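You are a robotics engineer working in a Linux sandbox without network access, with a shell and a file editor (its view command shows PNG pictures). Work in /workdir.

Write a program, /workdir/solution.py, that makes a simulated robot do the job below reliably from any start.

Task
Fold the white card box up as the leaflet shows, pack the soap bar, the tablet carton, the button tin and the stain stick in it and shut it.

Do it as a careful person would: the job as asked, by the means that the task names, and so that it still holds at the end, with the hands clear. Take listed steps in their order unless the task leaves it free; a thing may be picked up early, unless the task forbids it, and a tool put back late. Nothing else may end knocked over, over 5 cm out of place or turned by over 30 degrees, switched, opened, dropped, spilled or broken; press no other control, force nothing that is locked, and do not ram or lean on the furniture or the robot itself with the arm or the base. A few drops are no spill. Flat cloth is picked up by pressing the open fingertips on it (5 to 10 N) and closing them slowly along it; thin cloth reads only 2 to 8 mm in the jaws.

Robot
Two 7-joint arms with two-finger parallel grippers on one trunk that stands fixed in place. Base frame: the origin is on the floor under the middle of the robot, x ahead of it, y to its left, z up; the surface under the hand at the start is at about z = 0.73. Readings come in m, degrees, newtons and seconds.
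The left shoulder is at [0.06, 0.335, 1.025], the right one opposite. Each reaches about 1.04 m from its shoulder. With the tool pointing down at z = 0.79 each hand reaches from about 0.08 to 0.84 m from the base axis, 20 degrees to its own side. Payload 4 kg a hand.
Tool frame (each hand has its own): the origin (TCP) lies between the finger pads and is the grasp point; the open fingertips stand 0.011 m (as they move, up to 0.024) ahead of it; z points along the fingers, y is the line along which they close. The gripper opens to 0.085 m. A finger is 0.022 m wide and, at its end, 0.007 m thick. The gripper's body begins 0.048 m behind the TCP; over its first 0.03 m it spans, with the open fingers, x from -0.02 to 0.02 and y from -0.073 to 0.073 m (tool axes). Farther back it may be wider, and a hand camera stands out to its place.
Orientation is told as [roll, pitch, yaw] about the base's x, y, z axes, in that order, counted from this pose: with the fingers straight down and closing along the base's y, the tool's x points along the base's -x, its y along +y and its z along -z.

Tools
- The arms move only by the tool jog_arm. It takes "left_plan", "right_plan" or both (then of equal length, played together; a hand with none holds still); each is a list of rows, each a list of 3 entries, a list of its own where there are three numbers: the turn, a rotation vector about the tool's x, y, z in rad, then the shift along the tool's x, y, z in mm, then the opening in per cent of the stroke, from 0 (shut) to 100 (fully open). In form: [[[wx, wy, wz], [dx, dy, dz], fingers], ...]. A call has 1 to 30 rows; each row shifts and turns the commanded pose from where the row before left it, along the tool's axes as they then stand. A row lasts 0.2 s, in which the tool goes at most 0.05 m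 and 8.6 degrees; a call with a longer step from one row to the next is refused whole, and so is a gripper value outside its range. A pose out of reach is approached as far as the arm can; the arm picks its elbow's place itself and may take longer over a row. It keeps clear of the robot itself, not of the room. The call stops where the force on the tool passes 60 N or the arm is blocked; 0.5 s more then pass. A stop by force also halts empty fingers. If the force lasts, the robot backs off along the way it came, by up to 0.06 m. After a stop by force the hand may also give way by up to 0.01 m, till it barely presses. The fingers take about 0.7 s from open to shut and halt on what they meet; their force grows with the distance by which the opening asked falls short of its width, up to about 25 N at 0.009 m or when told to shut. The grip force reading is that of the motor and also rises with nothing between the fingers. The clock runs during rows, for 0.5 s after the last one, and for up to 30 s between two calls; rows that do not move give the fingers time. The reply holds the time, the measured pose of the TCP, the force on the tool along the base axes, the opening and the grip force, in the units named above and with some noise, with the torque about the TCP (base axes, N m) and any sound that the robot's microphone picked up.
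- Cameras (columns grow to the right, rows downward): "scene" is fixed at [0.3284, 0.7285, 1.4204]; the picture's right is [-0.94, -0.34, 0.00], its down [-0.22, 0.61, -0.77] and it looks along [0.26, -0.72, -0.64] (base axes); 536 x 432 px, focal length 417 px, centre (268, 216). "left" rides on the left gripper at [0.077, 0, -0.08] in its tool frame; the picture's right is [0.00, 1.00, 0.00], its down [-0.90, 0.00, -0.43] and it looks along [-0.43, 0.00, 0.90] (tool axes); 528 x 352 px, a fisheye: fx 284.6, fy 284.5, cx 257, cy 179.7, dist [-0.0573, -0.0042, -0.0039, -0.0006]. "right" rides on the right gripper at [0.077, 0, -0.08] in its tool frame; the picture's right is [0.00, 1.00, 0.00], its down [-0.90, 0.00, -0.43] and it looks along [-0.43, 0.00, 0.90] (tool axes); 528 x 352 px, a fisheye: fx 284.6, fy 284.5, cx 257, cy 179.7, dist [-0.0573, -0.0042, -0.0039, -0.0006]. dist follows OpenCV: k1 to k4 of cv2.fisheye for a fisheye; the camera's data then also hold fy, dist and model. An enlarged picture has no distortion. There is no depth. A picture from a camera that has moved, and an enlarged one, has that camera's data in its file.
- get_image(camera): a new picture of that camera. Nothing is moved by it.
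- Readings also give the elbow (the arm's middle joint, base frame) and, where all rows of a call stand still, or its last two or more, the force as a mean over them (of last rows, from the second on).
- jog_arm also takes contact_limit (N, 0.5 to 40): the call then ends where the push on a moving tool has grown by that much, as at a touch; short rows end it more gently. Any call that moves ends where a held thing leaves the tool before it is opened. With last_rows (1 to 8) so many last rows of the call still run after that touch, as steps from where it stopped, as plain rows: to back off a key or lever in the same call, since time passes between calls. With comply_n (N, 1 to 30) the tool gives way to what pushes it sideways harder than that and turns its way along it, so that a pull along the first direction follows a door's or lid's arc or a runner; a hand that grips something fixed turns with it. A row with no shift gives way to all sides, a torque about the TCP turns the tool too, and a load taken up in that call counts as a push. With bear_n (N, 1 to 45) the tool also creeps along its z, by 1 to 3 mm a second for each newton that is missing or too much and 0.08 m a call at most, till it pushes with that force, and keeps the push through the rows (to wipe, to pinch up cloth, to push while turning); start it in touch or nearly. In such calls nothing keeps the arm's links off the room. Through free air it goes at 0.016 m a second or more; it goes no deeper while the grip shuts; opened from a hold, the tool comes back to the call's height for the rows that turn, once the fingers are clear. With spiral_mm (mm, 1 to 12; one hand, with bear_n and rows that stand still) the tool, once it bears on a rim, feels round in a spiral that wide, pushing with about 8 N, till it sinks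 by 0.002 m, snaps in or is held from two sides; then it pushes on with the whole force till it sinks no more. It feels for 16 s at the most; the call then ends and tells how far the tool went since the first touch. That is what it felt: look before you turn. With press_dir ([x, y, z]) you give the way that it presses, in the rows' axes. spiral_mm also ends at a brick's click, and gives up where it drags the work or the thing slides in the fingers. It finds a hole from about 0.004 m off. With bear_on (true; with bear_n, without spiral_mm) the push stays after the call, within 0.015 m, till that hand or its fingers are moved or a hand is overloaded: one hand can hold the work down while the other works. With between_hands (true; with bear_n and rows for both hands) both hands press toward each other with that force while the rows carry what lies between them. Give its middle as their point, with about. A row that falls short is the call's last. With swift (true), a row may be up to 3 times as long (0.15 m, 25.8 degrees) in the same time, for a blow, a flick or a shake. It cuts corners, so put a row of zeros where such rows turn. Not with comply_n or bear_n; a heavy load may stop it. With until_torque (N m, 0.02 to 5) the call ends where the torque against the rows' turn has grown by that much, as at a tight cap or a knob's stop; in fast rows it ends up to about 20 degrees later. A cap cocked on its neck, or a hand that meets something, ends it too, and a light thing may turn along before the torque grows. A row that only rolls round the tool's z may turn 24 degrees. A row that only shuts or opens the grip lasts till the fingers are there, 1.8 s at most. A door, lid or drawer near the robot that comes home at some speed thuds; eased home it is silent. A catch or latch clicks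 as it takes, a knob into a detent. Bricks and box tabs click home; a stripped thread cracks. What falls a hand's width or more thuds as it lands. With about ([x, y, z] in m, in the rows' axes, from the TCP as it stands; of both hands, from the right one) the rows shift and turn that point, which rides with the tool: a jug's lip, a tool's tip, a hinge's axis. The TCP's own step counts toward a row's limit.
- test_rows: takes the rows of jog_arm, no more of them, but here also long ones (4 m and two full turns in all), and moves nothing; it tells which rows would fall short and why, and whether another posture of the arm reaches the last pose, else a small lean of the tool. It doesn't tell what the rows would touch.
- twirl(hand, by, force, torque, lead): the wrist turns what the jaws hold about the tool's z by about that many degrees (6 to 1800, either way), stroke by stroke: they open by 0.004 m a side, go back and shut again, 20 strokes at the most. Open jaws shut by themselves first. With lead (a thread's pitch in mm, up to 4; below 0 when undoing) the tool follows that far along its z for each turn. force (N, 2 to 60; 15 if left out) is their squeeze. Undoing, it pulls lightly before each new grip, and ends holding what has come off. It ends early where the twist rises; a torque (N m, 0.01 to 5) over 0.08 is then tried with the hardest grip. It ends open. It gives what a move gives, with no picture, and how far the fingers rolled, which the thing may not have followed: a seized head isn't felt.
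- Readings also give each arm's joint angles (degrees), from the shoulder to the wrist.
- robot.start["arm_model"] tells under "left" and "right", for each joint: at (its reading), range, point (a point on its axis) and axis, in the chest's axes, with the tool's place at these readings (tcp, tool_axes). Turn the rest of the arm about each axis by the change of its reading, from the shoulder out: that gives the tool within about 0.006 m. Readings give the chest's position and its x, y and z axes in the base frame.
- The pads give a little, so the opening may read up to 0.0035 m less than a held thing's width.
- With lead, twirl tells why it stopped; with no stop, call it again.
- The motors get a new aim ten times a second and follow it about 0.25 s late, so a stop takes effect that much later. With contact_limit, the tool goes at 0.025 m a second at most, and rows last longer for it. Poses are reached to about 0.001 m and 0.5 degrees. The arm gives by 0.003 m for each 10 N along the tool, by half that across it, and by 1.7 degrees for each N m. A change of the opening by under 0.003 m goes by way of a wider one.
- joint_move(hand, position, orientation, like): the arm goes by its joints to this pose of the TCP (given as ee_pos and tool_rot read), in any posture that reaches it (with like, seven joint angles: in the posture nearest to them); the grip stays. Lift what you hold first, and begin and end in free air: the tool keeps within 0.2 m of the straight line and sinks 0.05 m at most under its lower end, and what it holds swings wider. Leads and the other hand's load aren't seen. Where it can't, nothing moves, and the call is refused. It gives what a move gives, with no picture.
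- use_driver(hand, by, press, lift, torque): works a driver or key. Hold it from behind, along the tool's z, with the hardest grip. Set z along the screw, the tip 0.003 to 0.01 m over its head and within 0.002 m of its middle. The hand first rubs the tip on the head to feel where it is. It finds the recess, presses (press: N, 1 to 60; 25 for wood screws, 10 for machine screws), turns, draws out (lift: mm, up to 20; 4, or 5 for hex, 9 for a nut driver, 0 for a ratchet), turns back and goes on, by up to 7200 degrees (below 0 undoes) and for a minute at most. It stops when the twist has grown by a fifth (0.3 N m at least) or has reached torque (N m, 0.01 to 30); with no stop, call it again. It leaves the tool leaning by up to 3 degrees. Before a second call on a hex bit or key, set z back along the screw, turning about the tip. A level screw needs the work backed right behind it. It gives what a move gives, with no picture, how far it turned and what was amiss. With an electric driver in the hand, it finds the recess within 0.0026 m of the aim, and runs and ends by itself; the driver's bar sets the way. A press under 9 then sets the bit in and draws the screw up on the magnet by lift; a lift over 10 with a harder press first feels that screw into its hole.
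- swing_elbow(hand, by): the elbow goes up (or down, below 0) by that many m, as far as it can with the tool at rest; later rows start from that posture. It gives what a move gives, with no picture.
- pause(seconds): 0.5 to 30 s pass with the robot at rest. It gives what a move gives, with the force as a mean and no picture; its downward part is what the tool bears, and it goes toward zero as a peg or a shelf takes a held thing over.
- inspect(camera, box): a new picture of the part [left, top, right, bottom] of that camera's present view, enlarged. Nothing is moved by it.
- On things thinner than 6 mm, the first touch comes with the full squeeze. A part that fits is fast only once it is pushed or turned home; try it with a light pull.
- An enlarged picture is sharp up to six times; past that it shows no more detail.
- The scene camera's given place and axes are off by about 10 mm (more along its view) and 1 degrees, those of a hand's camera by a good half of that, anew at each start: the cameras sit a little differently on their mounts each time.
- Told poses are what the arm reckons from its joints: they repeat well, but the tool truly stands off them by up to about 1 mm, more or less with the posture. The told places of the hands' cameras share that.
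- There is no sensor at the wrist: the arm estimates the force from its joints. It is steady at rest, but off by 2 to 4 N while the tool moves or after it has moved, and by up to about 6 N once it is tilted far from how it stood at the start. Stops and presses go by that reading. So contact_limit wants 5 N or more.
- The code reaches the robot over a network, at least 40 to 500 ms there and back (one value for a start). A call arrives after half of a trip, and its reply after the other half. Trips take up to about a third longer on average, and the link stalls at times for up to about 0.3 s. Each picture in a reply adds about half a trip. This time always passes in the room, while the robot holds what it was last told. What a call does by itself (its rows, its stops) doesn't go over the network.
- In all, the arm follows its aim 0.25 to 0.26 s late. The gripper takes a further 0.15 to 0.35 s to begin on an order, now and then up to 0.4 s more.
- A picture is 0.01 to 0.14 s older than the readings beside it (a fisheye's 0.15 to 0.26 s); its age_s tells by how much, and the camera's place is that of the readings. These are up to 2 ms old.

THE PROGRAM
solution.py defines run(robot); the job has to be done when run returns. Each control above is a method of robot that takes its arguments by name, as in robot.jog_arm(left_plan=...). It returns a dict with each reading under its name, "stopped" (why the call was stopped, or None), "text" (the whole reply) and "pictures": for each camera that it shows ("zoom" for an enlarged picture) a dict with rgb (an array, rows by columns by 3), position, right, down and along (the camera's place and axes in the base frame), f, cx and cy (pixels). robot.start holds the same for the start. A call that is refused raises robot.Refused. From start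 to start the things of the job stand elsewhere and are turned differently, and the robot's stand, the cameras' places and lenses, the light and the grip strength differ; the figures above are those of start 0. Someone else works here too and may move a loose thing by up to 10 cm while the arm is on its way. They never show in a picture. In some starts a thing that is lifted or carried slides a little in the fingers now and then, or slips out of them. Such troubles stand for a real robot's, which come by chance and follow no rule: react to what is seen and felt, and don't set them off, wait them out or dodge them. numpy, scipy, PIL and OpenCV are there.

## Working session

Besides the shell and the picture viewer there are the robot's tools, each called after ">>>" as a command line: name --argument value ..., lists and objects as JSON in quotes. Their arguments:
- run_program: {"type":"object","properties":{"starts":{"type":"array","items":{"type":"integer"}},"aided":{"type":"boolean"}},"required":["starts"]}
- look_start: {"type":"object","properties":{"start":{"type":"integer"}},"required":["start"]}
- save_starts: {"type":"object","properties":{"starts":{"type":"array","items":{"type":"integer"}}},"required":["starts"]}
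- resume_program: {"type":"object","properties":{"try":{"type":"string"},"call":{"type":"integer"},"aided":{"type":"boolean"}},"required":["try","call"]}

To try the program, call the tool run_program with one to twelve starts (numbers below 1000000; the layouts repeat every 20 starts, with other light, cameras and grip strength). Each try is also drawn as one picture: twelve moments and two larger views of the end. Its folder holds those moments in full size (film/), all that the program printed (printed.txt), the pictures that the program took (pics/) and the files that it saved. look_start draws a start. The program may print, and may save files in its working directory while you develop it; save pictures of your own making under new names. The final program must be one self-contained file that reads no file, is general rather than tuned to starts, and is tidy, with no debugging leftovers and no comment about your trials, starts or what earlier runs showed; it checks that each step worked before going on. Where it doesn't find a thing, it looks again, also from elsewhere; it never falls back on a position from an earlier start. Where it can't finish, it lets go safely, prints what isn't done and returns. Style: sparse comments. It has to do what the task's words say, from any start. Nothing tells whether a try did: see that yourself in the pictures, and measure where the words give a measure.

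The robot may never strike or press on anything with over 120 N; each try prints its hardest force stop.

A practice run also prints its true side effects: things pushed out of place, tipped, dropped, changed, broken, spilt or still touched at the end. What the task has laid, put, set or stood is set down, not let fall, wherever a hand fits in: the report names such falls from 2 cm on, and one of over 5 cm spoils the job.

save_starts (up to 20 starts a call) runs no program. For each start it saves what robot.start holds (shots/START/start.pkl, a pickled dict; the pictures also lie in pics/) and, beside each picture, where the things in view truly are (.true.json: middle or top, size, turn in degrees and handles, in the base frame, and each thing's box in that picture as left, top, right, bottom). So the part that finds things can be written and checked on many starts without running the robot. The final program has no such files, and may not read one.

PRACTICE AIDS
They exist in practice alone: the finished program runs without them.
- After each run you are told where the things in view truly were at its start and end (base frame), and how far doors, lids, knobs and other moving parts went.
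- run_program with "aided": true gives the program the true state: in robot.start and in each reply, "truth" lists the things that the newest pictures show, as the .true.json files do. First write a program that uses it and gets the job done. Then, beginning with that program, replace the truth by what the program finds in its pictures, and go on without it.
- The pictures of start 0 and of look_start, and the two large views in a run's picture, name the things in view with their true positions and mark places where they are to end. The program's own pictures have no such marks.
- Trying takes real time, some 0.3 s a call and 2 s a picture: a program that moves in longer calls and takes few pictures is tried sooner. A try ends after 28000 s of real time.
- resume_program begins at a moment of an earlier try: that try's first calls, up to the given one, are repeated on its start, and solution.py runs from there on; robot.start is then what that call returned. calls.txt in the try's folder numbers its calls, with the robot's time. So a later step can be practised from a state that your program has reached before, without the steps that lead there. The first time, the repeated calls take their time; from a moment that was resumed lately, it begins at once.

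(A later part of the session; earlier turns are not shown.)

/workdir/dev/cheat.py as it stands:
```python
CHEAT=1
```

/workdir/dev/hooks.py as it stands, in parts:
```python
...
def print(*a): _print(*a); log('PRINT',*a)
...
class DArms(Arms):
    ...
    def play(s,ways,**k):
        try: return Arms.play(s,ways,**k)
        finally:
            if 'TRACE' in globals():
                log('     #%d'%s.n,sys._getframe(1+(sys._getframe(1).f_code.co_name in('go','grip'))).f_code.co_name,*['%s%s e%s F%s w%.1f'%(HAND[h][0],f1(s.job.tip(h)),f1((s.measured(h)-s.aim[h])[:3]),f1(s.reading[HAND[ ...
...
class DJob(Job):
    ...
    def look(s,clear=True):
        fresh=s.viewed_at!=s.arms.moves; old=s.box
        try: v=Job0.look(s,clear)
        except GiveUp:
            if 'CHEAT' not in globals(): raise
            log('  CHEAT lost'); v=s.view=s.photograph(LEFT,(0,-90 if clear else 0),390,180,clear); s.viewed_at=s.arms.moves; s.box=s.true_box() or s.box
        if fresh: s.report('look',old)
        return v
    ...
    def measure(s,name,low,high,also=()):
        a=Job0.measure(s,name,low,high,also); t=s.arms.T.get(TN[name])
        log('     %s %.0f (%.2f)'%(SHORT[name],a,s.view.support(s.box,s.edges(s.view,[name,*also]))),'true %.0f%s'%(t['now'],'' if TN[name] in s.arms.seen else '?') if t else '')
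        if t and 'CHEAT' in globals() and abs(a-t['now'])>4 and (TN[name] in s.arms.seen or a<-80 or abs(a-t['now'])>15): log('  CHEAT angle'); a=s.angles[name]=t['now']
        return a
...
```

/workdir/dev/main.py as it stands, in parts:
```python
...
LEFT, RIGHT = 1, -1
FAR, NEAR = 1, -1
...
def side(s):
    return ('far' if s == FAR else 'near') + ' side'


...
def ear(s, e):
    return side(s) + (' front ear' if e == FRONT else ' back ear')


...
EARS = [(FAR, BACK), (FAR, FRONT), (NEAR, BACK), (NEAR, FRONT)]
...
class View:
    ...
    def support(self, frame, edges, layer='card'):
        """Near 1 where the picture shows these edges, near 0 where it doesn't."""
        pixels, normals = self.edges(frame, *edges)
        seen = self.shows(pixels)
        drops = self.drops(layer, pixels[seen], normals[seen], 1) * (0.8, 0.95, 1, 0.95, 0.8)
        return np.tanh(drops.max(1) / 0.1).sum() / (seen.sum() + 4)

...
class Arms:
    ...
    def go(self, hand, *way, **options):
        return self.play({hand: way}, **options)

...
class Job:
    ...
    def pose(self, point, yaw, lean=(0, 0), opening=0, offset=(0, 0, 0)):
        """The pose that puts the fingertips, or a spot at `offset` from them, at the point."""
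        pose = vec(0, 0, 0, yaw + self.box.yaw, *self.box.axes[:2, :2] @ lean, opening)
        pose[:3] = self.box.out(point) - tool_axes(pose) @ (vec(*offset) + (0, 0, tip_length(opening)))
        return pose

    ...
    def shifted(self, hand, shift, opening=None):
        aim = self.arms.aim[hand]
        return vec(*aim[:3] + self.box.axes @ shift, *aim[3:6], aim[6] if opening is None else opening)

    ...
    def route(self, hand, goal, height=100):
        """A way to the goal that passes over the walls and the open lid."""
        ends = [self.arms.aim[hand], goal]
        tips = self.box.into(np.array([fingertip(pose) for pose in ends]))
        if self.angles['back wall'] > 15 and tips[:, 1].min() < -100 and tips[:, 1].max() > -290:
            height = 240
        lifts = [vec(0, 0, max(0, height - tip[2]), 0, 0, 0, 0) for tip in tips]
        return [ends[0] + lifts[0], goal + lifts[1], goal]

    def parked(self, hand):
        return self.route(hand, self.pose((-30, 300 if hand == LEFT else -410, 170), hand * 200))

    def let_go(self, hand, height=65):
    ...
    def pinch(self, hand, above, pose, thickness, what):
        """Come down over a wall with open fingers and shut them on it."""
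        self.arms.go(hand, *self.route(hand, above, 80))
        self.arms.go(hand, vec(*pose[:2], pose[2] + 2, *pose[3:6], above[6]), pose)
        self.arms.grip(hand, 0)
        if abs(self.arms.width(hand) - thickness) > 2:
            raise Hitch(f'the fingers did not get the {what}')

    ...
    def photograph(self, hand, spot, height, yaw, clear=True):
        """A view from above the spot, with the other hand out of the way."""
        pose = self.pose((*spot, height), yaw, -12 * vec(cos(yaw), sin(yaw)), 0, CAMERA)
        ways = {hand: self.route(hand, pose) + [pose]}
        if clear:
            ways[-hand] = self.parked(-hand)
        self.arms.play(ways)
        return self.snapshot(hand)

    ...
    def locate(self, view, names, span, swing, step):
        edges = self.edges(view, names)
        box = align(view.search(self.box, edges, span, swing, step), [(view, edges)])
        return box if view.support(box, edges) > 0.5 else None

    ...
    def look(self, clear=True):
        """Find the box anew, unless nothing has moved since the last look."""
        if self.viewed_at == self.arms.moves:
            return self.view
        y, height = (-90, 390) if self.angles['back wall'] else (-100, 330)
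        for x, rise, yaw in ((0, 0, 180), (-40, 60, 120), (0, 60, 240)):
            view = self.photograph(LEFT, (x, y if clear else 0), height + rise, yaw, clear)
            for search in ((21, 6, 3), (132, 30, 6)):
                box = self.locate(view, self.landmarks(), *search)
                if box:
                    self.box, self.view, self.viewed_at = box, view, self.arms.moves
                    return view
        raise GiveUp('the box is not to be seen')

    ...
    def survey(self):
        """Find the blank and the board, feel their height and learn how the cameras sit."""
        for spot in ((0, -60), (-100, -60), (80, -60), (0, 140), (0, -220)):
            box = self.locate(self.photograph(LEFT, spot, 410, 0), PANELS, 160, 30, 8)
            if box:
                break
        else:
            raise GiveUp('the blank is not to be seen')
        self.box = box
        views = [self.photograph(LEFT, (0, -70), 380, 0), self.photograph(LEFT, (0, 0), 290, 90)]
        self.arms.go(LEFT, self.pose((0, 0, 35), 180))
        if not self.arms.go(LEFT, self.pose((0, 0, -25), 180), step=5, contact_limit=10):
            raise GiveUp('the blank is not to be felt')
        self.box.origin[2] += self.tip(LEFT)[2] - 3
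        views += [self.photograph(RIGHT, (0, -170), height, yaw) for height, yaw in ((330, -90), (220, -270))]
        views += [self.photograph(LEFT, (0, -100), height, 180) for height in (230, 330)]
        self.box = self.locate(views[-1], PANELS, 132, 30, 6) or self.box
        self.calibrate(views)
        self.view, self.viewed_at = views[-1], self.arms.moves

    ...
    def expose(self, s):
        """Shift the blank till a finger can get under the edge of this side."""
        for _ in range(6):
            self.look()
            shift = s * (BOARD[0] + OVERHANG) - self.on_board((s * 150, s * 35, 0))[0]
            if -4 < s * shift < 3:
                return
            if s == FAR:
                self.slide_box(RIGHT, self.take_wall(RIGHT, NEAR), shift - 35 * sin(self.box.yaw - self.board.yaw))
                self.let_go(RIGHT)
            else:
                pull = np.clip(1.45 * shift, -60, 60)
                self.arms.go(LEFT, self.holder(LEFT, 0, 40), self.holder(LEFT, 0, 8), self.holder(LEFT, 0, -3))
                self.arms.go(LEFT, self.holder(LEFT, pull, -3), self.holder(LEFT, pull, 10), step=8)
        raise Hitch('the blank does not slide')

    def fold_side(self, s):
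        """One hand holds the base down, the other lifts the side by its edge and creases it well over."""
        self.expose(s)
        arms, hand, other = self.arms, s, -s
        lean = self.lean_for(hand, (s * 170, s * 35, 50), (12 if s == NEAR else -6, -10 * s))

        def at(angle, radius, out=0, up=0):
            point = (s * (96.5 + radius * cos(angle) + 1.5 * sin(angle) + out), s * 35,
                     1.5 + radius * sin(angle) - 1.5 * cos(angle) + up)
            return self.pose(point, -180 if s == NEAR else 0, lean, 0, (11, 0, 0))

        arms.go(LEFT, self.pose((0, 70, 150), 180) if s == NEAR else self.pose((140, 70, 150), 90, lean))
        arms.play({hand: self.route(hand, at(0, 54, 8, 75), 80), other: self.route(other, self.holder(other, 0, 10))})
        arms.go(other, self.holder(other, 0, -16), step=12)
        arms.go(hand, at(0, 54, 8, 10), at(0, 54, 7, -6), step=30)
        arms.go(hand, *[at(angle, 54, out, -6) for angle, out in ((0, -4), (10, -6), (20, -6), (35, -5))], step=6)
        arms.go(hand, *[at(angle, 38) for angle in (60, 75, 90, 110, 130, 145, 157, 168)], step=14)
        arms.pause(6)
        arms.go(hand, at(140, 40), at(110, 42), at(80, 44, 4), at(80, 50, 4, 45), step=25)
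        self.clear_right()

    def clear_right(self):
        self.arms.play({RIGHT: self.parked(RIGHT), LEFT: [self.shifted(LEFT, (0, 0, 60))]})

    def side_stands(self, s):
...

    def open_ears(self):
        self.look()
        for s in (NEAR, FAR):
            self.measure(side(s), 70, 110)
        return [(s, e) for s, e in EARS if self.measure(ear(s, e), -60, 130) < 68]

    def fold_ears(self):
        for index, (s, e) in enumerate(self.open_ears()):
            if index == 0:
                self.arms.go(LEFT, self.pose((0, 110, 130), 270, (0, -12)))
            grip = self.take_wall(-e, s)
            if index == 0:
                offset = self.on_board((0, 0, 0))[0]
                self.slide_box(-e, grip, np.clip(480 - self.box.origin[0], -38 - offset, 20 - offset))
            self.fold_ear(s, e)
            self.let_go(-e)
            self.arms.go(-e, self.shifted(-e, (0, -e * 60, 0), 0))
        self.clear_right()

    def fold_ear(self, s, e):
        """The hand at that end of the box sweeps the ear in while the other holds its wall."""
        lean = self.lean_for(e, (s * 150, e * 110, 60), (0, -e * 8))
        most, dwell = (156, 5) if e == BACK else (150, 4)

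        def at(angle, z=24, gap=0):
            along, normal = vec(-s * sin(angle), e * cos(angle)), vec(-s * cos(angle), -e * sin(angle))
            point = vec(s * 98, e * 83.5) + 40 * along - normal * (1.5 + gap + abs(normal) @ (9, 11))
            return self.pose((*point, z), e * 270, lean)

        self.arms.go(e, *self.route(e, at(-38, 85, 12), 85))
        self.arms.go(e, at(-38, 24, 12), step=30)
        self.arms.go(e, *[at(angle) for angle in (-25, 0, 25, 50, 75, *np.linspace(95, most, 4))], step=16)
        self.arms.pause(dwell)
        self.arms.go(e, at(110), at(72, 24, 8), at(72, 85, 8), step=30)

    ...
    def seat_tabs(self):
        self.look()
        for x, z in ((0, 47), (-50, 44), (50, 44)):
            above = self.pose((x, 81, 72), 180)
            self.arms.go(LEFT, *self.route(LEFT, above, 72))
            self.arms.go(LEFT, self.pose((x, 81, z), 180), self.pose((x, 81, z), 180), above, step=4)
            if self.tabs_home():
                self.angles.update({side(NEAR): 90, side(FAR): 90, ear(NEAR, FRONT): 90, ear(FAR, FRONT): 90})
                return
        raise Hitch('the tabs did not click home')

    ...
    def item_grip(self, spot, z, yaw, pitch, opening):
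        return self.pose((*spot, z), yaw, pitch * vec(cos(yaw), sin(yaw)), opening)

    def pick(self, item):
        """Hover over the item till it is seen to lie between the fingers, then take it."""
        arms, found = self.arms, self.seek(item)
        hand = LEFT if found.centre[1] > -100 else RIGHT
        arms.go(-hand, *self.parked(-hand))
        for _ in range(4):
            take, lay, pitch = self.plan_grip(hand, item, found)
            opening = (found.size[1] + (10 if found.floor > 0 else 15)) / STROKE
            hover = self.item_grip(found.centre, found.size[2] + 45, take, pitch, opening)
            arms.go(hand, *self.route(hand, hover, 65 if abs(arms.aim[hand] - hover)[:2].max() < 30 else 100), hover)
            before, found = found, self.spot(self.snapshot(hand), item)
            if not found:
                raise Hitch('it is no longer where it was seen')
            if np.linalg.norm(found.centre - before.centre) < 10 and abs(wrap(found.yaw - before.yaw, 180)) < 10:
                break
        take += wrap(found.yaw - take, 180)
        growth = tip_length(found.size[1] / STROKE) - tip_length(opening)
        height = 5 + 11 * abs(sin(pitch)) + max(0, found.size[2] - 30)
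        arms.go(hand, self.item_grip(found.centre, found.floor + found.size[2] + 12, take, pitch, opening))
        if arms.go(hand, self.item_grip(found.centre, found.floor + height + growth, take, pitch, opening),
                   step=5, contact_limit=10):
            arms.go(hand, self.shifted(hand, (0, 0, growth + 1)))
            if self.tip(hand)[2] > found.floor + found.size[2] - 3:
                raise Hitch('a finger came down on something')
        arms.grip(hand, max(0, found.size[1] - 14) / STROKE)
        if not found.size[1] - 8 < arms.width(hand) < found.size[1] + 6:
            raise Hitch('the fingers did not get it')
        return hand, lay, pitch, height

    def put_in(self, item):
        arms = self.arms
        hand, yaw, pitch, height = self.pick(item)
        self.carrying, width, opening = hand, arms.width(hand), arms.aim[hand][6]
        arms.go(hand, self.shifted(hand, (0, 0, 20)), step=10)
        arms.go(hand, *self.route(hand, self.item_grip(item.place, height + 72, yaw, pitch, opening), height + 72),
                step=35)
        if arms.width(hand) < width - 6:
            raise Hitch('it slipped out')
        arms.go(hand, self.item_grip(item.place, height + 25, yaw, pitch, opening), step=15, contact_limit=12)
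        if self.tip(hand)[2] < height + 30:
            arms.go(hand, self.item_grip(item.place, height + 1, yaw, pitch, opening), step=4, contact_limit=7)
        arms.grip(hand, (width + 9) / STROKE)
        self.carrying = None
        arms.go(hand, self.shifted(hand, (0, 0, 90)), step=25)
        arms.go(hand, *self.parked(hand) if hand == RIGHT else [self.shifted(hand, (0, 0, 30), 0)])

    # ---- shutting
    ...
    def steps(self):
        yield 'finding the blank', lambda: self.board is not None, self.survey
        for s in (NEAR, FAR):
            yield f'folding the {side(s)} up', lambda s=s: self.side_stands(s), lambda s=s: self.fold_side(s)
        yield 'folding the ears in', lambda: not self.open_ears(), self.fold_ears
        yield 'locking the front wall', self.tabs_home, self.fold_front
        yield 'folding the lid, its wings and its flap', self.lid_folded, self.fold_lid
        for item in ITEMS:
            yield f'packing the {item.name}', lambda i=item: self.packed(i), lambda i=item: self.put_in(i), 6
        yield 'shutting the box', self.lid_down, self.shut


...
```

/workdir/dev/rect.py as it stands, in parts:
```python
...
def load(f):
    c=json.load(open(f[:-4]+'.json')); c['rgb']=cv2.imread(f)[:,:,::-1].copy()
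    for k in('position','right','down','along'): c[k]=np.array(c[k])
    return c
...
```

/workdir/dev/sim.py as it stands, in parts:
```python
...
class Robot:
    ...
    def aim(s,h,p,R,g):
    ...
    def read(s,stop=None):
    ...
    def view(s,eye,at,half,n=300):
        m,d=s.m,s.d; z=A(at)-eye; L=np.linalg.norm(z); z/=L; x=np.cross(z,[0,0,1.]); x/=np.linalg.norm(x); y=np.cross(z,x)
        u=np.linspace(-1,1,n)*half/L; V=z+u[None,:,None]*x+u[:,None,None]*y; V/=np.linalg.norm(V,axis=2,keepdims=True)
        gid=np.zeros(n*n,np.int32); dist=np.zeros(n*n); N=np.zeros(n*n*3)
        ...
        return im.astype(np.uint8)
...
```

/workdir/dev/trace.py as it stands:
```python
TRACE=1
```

```bash
cd /workdir; python3 - <<'EOF'
s=open('dev/main.py').read()
def rep(a,b,n=1):
    global s
    assert s.count(a)>=1,a
    s=s.replace(a,b)
rep("""    def parked(self, hand):
        return self.route(hand, self.pose((-30, 300 if hand == LEFT else -410, 170), hand * 200))
""","""    def travel(self, hand, goal, height=100, **options):
        self.arms.go(hand, *self.route(hand, goal, height), **options)

    def park(self, hand):
        goal = self.pose((-30, 300 if hand == LEFT else -410, 170), hand * 200)
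        if np.linalg.norm((goal - self.arms.aim[hand])[:3]) > 70:
            self.travel(hand, goal)

    def make_room(self, yaw, x=0):
        self.travel(LEFT, self.pose((x, 140, 140), yaw, (0, -12)))
""")
rep("""        return [ends[0] + lifts[0], goal + lifts[1], goal]
""","""        return [pose + lift for pose, lift in zip(ends, lifts) if lift.any()] + [goal]
""")
rep("""        ways = {hand: self.route(hand, pose) + [pose]}
        if clear:
            ways[-hand] = self.parked(-hand)
        self.arms.play(ways)
""","""        if clear:
            self.park(-hand)
        self.arms.go(hand, *self.route(hand, pose), pose)
""")
rep("self.arms.go(hand, *self.route(hand, above, 80))","self.travel(hand, above, 80)")
rep("""            if s == FAR:
                self.slide_box""","""            if s == FAR:
                self.make_room(180, 40)
                self.slide_box""")
rep("        arms.go(LEFT, self.pose((0, 70, 150), 180) if s == NEAR else self.pose((140, 70, 150), 90, lean))\n","        self.make_room(*(180, 0) if s == NEAR else (90, 100))\n")
rep("""        self.clear_right()

    def clear_right(self):
        self.arms.play({RIGHT: self.parked(RIGHT), LEFT: [self.shifted(LEFT, (0, 0, 60))]})
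""","")
rep("        self.clear_right()\n","")
rep("""        for index, (s, e) in enumerate(self.open_ears()):
            if index == 0:
                self.arms.go(LEFT, self.pose((0, 110, 130), 270, (0, -12)))
""","""        ears = self.open_ears()
        self.make_room(270)
        for index, (s, e) in enumerate(ears):
""")
rep("self.arms.go(e, *self.route(e, at(-38, 85, 12), 85))","self.travel(e, at(-38, 85, 12), 85)")
rep("self.arms.go(LEFT, *self.route(LEFT, above, 72))","self.travel(LEFT, above, 72)")
rep("arms.go(-hand, *self.parked(-hand))","self.park(-hand)")
rep("""        arms.go(hand, *self.route(hand, self.item_grip(item.place, height + 72, yaw, pitch, opening), height + 72),
                step=35)
""","""        self.travel(hand, self.item_grip(item.place, height + 72, yaw, pitch, opening), height + 72, step=35)
""")
rep("        arms.go(hand, *self.parked(hand) if hand == RIGHT else [self.shifted(hand, (0, 0, 30), 0)])\n","")
rep("""        return box if view.support(box, edges) > 0.5 else None""","""        return box if view.support(box, edges) > (0.55 if self.board else 0.35) else None""")
open('dev/main.py','w').write(s)
EOF
time python3 dev/sim.py 19 dev/main.py,dev/hooks.py 2>&1 | tail -120 | cut -c1-200
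```

```text
Stopped: shutting the box did not work. Not done: shutting the box.
STEP finding the blank #0
  mounts [1.6 0.6 -3.6 0.3 -0.2 0.2] [4.2 -3.4 -1.3 0.6 -0.1 0.3] sup 0.95 0.97 0.97 0.94 0.97 0.97 board [-0.0 -72.0 0.0 -0.0] z 741.7
  #21 t=44 calibrated sup 0.97  err [0.1 -0.1 -0.3 -0.1] 
STEP folding the near side up #21
     ns 47 (0.88) true 0
  #25 t=50 look sup 0.94 moved [-34.6 -0.3 0.8] err [0.1 -0.3 -0.3 -0.1] 
  #29 t=55 look sup 0.97 moved [12.1 -0.0 -0.4] err [0.1 -0.2 -0.3 -0.1] 
  #40 t=75 look sup 0.96 moved [1.1 0.0 0.3] err [0.1 -0.2 -0.3 -0.1] ns=82
     ns 82 (0.91) true 82
STEP folding the far side up #40
     fs 50 (0.76) true -0
  #50 t=88 look sup 0.96 moved [0.8 -0.1 -0.1] err [0.1 -0.2 -0.3 -0.1] ns=82
   !! #54 ['WARN table~left_pad1']
   !! #55 ['WARN table~left_pad1']
  #61 t=114 look sup 0.95 moved [-4.2 -0.9 1.4] err [0.1 -0.2 -0.3 -0.0] ns=82 fs=82
     fs 82 (0.91) true 82
STEP folding the ears in #61
     ns 83 (0.91) true 82
     fs 82 (0.91) true 82
     fsbe -2 (0.37) true -0
     fsfe 2 (0.35) true -0
     nsbe -2 (0.40) true -0
     nsfe -2 (0.43) true -0
     ns 83 (0.91) true 82
     fs 82 (0.91) true 82
     fsbe -2 (0.37) true -0
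     fsfe 2 (0.35) true -0
     nsbe -2 (0.40) true -0
     nsfe -2 (0.43) true -0
   !! #102 ['WARN efN~left_fol1']
  #110 t=183 look sup 0.97 moved [0.4 1.0 -0.0] err [0.1 -0.3 -0.3 -0.1] ns=82 nsfe=85 fs=82 fsfe=86
     ns 82 (0.91) true 82
     fs 82 (0.91) true 82
     fsbe -90 (-0.26) true 89
     fsfe 89 (0.41) true 86
     nsbe -90 (-0.08) true 88
     nsfe 88 (0.39) true 85
     ns 82 (0.91) true 82
     fs 82 (0.91) true 82
     fsbe -90 (-0.26) true 89
     fsfe 89 (0.41) true 86
     nsbe -90 (-0.08) true 88
     nsfe 88 (0.39) true 85
  #137 t=225 look sup 0.97 moved [0.7 0.1 -0.2] err [0.1 -0.2 -0.3 -0.0] ns=82 nsfe=85 fs=82 fsfe=86
     ns 82 (0.91) true 82
     fs 82 (0.91) true 82
     fsbe 86 (0.38) true 89
     fsfe 89 (0.39) true 86
     nsbe 88 (0.38) true 89
     nsfe 89 (0.38) true 85
STEP locking the front wall #137
   !! #143 ['WARN iw~left_fol1']
   !! #144 ['WARN iw~left_fol1']
   !! #145 ['WARN iw~left_fol1']
   !! #146 ['WARN iw~left_fol1']
   !! #156 ['heard: click, click']
  #161 t=259 look sup 0.96 moved [9.2 2.2 -0.2] err [0.4 -0.2 -0.3 -0.1] 
STEP folding the lid, its wings and its flap #163
  #165 t=266 look sup 0.96 moved [-0.6 0.0 0.1] err [-0.3 -0.2 -0.3 0.0] 
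  #183 t=296 look sup 0.71 moved [-2.3 8.0 0.3] err [0.1 1.5 -0.3 -0.1] bw=49 lid=4 fw=93
     fw 95 (0.81) true 93
  #189 t=308 look sup 0.70 moved [2.8 -0.7 -0.4] err [-0.0 1.5 -0.3 -0.0] bw=50 lid=4 nw=86 fw=93
     nw 89 (0.82) true 86
  #209 t=338 look sup 0.86 moved [-0.2 2.0 -0.1] err [0.1 1.9 -0.3 -0.1] bw=40 lid=-2 flap=66 nw=86 fw=93
     bw 39 (0.87) true 40
     flap 81 (0.84) true 66
STEP packing the soap bar #209
     soap bar [29.5 323.2] yaw 97  floor 0 misfit 1.1 err [0.5 2.3 -0.8]
     soap bar [29.5 323.2] yaw 97  floor 0 misfit 1.1 err [0.5 2.3 -0.8]
     soap bar [28.9 321.1] yaw 97  floor 0 misfit 0.2 err [-0.1 0.3 -0.2]
  #222 t=357 look sup 0.86 moved [0.1 -0.2 0.1] err [0.1 1.8 -0.3 -0.0] bw=40 lid=-2 flap=66 nw=86 fw=93
     soap bar [35.4 34.0] yaw 90  floor 3 misfit 0.4 err [0.5 0.1 0.3]
STEP packing the tablet carton #222
     tablet carton [-136.7 276.8] yaw 168  floor 0 misfit 1.5 err [0.5 0.2 1.5]
     tablet carton [-136.7 276.8] yaw 168  floor 0 misfit 1.5 err [0.5 0.2 1.5]
     tablet carton [-137.0 276.7] yaw 166  floor 0 misfit 0.4 err [0.2 0.1 0.0]
  #235 t=376 look sup 0.88 moved [0.1 -0.0 0.0] err [0.1 1.9 -0.3 -0.0] bw=40 lid=-2 flap=66 nw=86 fw=93
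     tablet carton [-34.6 32.1] yaw 89  floor 3 misfit 0.5 err [0.4 -0.1 -1.1]
STEP packing the button tin #235
     button tin [98.1 -423.9] yaw 118  floor 0 misfit 1.1 err [-0.3 -0.5 0.2]
     button tin [98.1 -423.9] yaw 118  floor 0 misfit 1.1 err [-0.3 -0.5 0.2]
     button tin [98.3 -423.7] yaw 118  floor 0 misfit 0.2 err [-0.1 -0.3 0.1]
  #250 t=401 look sup 0.90 moved [-0.2 0.0 0.0] err [0.1 1.9 -0.3 0.0] bw=40 lid=-2 flap=66 nw=86 fw=93
     button tin [-34.8 -41.1] yaw 89  floor 3 misfit 0.8 err [0.3 -0.2 -0.8]
STEP packing the stain stick #250
     stain stick [-84.6 -476.4] yaw 9  floor 0 misfit 1.2 err [-0.3 -0.5 -1.3]
     stain stick [-84.6 -476.4] yaw 9  floor 0 misfit 1.2 err [-0.3 -0.5 -1.3]
     stain stick [-84.2 -475.9] yaw 11  floor 0 misfit 0.4 err [0.1 0.1 0.1]
  #265 t=426 look sup 0.88 moved [0.1 0.1 -0.0] err [0.1 1.9 -0.3 0.0] bw=40 lid=-2 flap=66 nw=86 fw=93
     stain stick [21.9 -41.1] yaw 90  floor 3 misfit 1.1 err [0.0 -0.2 -0.1]
STEP shutting the box #265
  #282 t=466 look sup 0.68 moved [-0.1 0.3 -0.1] err [0.1 0.8 -0.3 -0.0] lid=94 flap=86 fw=93
     lid 84 (0.93) true 94
  #289 t=477 look sup 0.70 moved [-0.1 0.6 0.1] err [0.0 0.9 -0.3 0.0] lid=94 flap=86 fw=93
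     lid 84 (0.91) true 94
  #296 t=487 look sup 0.70 moved [-0.0 0.3 -0.0] err [0.0 0.8 -0.3 -0.0] lid=94 flap=86 fw=93
     lid 84 (0.93) true 94
PRINT Stopped: shutting the box did not work. Not done: shutting the box.

real	2m17.902s
user	2m17.896s
sys	0m0.262s
```

```bash
cd /workdir; python3 - <<'EOF'
s=open('dev/main.py').read()
def rep(a,b,n=1):
    global s
    assert s.count(a)>=1,a
    s=s.replace(a,b)
rep("""        y, height = (-90, 390) if self.angles['back wall'] else (-100, 330)
""","""        height = 380 if self.angles['back wall'] else 330
""")
rep("(x, y if clear else 0)","(x, -25 if clear else 0)")
rep("self.photograph(LEFT, (0, -100), height, 180) for height in (230, 330)","self.photograph(LEFT, (0, y), height, 180) for y, height in ((-120, 230), (-25, 330))")
rep("""        ears = self.open_ears()
        self.make_room(270)
        for index, (s, e) in enumerate(ears):""","""        self.make_room(270)
        for index, (s, e) in enumerate(self.open_ears()):""")
rep("""    def open_ears(self):
        self.look()
        for s in (NEAR, FAR):
            self.measure(side(s), 70, 110)
        return [(s, e) for s, e in EARS if self.measure(ear(s, e), -60, 130) < 68]
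""","""    def open_ears(self):
        return [(s, e) for s, e in EARS if self.angles[ear(s, e)] < 68]

    def ears_in(self):
        self.look()
        for s in (NEAR, FAR):
            self.measure(side(s), 70, 110)
        for s, e in EARS:
            self.angles[ear(s, e)] = max(-30, self.measure(ear(s, e), -60, 130))
        return not self.open_ears()
""")
rep("lambda: not self.open_ears(), self.fold_ears","self.ears_in, self.fold_ears")
open('dev/main.py','w').write(s)
EOF
cat > dev/mk.sh <<'EOF'
#!/bin/bash
cd /workdir; cat dev/main.py "$@" > solution.py; python3 -c "import ast;ast.parse(open('/workdir/solution.py').read())"
EOF
cat > dev/rs.sh <<'EOF'
#!/bin/bash
# rs.sh run_dir mark-prefix files...
cd /workdir; f=$(ls runs/$1/mark_$2*.json | head -1); shift 2
{ cat dev/main.py "$@"; echo "RESUME=json.loads('''$(cat $f)''')"; } > solution.py
python3 -c "import json;print('call',json.load(open('$f'))['n'])"
EOF
(python3 dev/sim.py 18 dev/main.py,dev/hooks.py,dev/cheat.py > /tmp/l18.txt 2>&1 &  python3 dev/sim.py 6 dev/main.py,dev/hooks.py,dev/cheat.py > /tmp/l6.txt 2>&1; wait); grep -hE "STEP|!!|PRINT|CHEAT|Error" /tmp/l18.txt /tmp/l6.txt | cut -c1-170; dev/mk.sh dev/hooks.py dev/cheat.py dev/trace.py
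```

```text
STEP finding the blank #0
STEP folding the near side up #20
  CHEAT angle
STEP folding the far side up #39
  CHEAT angle
   !! #53 ['WARN table~left_pad1']
   !! #54 ['WARN table~left_pad1']
STEP folding the ears in #60
  CHEAT angle
  CHEAT angle
STEP locking the front wall #109
   !! #115 ['WARN iw~left_fol1']
   !! #116 ['WARN iw~left_fol1']
   !! #117 ['WARN iw~left_fol1']
   !! #118 ['WARN iw~left_fol1']
   !! #128 ['heard: click, click']
STEP folding the lid, its wings and its flap #135
   !! #180 ['WARN FOREARMS']
STEP packing the soap bar #181
   !! #182 ['WARN FOREARMS']
   !! #194 ['WARN FOREARMS']
STEP packing the tablet carton #195
   !! #196 ['WARN FOREARMS']
   !! #207 ['WARN FOREARMS']
STEP packing the button tin #208
STEP packing the stain stick #223
STEP shutting the box #240
PRINT The box is folded, packed and shut.
STEP finding the blank #0
STEP folding the near side up #21
  CHEAT angle
STEP folding the far side up #40
  CHEAT angle
   !! #54 ['WARN table~left_pad1']
   !! #55 ['WARN table~left_pad1']
STEP folding the ears in #61
  CHEAT angle
  CHEAT angle
STEP locking the front wall #110
   !! #116 ['WARN iw~left_fol1']
   !! #117 ['WARN iw~left_fol1']
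   !! #118 ['WARN iw~left_fol1']
   !! #119 ['WARN iw~left_fol1']
   !! #129 ['heard: click, click']
STEP folding the lid, its wings and its flap #136
   !! #146 ['WARN FOREARMS']
STEP packing the soap bar #182
PRINT packing the soap bar: it is not to be seen
PRINT packing the soap bar: it is not to be seen
PRINT packing the soap bar: it is not to be seen
PRINT packing the soap bar: it is not to be seen
PRINT packing the soap bar: it is not to be seen
PRINT packing the soap bar: it is not to be seen
PRINT Stopped: packing the soap bar did not work. Not done: packing the soap bar; packing the tablet carton; packing the button tin; packing the stain stick; shutting the
```

```bash
cd /workdir; ls; ls dev; wc -l dev/main.py dev/hooks.py dev/cheat.py dev/trace.py; tail -40 /tmp/l6.txt
```

```text
dev
pics
runs
shots
solution.py
start0
v
cheat.py
e1.py
e2.py
e3.py
e4.py
hooks.py
last.sh
lib.py
loc.sh
main.py
mk.sh
mont.py
rect.py
rs.sh
sh1.py
sim.py
st.py
st_old.py
sweep_report.sh
trace.py
 1109 dev/main.py
   88 dev/hooks.py
    1 dev/cheat.py
    1 dev/trace.py
 1199 total
     nsfe -3 (0.41) true -0
  #110 t=181 look sup 0.96 moved [0.3 1.0 0.0] err [-0.0 -0.3 -0.3 -0.0] ns=82 nsfe=86 fs=82 fsfe=86
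     ns 82 (0.91) true 82
     fs 82 (0.91) true 82
     fsbe 91 (0.44) true 89
     fsfe 87 (0.44) true 86
     nsbe 91 (0.45) true 88
     nsfe 87 (0.40) true 86
STEP locking the front wall #110
   !! #116 ['WARN iw~left_fol1']
   !! #117 ['WARN iw~left_fol1']
   !! #118 ['WARN iw~left_fol1']
   !! #119 ['WARN iw~left_fol1']
   !! #129 ['heard: click, click']
  #134 t=215 look sup 0.96 moved [8.0 2.0 -0.1] err [-0.1 -0.4 -0.3 -0.0] 
STEP folding the lid, its wings and its flap #136
  #138 t=222 look sup 0.96 moved [0.3 -0.0 -0.1] err [0.2 -0.4 -0.3 -0.1] 
   !! #146 ['WARN FOREARMS']
  #156 t=252 look sup 0.78 moved [-1.7 7.0 0.2] err [-0.0 0.9 -0.3 -0.1] bw=50 lid=4 fw=93
     fw 94 (0.79) true 93
  #162 t=263 look sup 0.79 moved [1.7 -0.3 -0.3] err [-0.1 1.0 -0.3 -0.0] bw=50 lid=4 fw=93
     nw 90 (0.82) true 88
  #182 t=293 look sup 0.79 moved [-0.0 0.8 -0.0] err [0.0 0.7 -0.3 -0.0] bw=40 lid=-2 flap=66 fw=93
     bw 39 (0.87) true 40
     flap 66 (0.91) true 66
STEP packing the soap bar #182
PRINT packing the soap bar: it is not to be seen
  #200 t=314 look sup 0.79 moved [-0.0 -0.1 -0.0] err [-0.0 0.6 -0.3 -0.1] bw=40 lid=-2 flap=66 fw=93
PRINT packing the soap bar: it is not to be seen
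  #218 t=336 look sup 0.79 moved [-0.0 0.1 -0.0] err [-0.0 0.7 -0.3 -0.1] bw=40 lid=-2 flap=66 fw=93
PRINT packing the soap bar: it is not to be seen
  #236 t=357 look sup 0.79 moved [-0.0 -0.1 -0.0] err [-0.0 0.6 -0.3 -0.1] bw=40 lid=-2 flap=66 fw=93
PRINT packing the soap bar: it is not to be seen
  #254 t=379 look sup 0.79 moved [-0.0 0.1 -0.0] err [-0.1 0.7 -0.3 -0.1] bw=40 lid=-2 flap=66 fw=93
PRINT packing the soap bar: it is not to be seen
  #272 t=400 look sup 0.79 moved [0.0 -0.0 0.0] err [-0.0 0.6 -0.3 -0.1] bw=40 lid=-2 flap=66 fw=93
PRINT packing the soap bar: it is not to be seen
  #290 t=421 look sup 0.79 moved [0.0 0.0 0.0] err [-0.0 0.7 -0.3 -0.1] bw=40 lid=-2 flap=66 fw=93
PRINT Stopped: packing the soap bar did not work. Not done: packing the soap bar; packing the tablet carton; packing the button tin; packing the stain stick; shutting the box.
```

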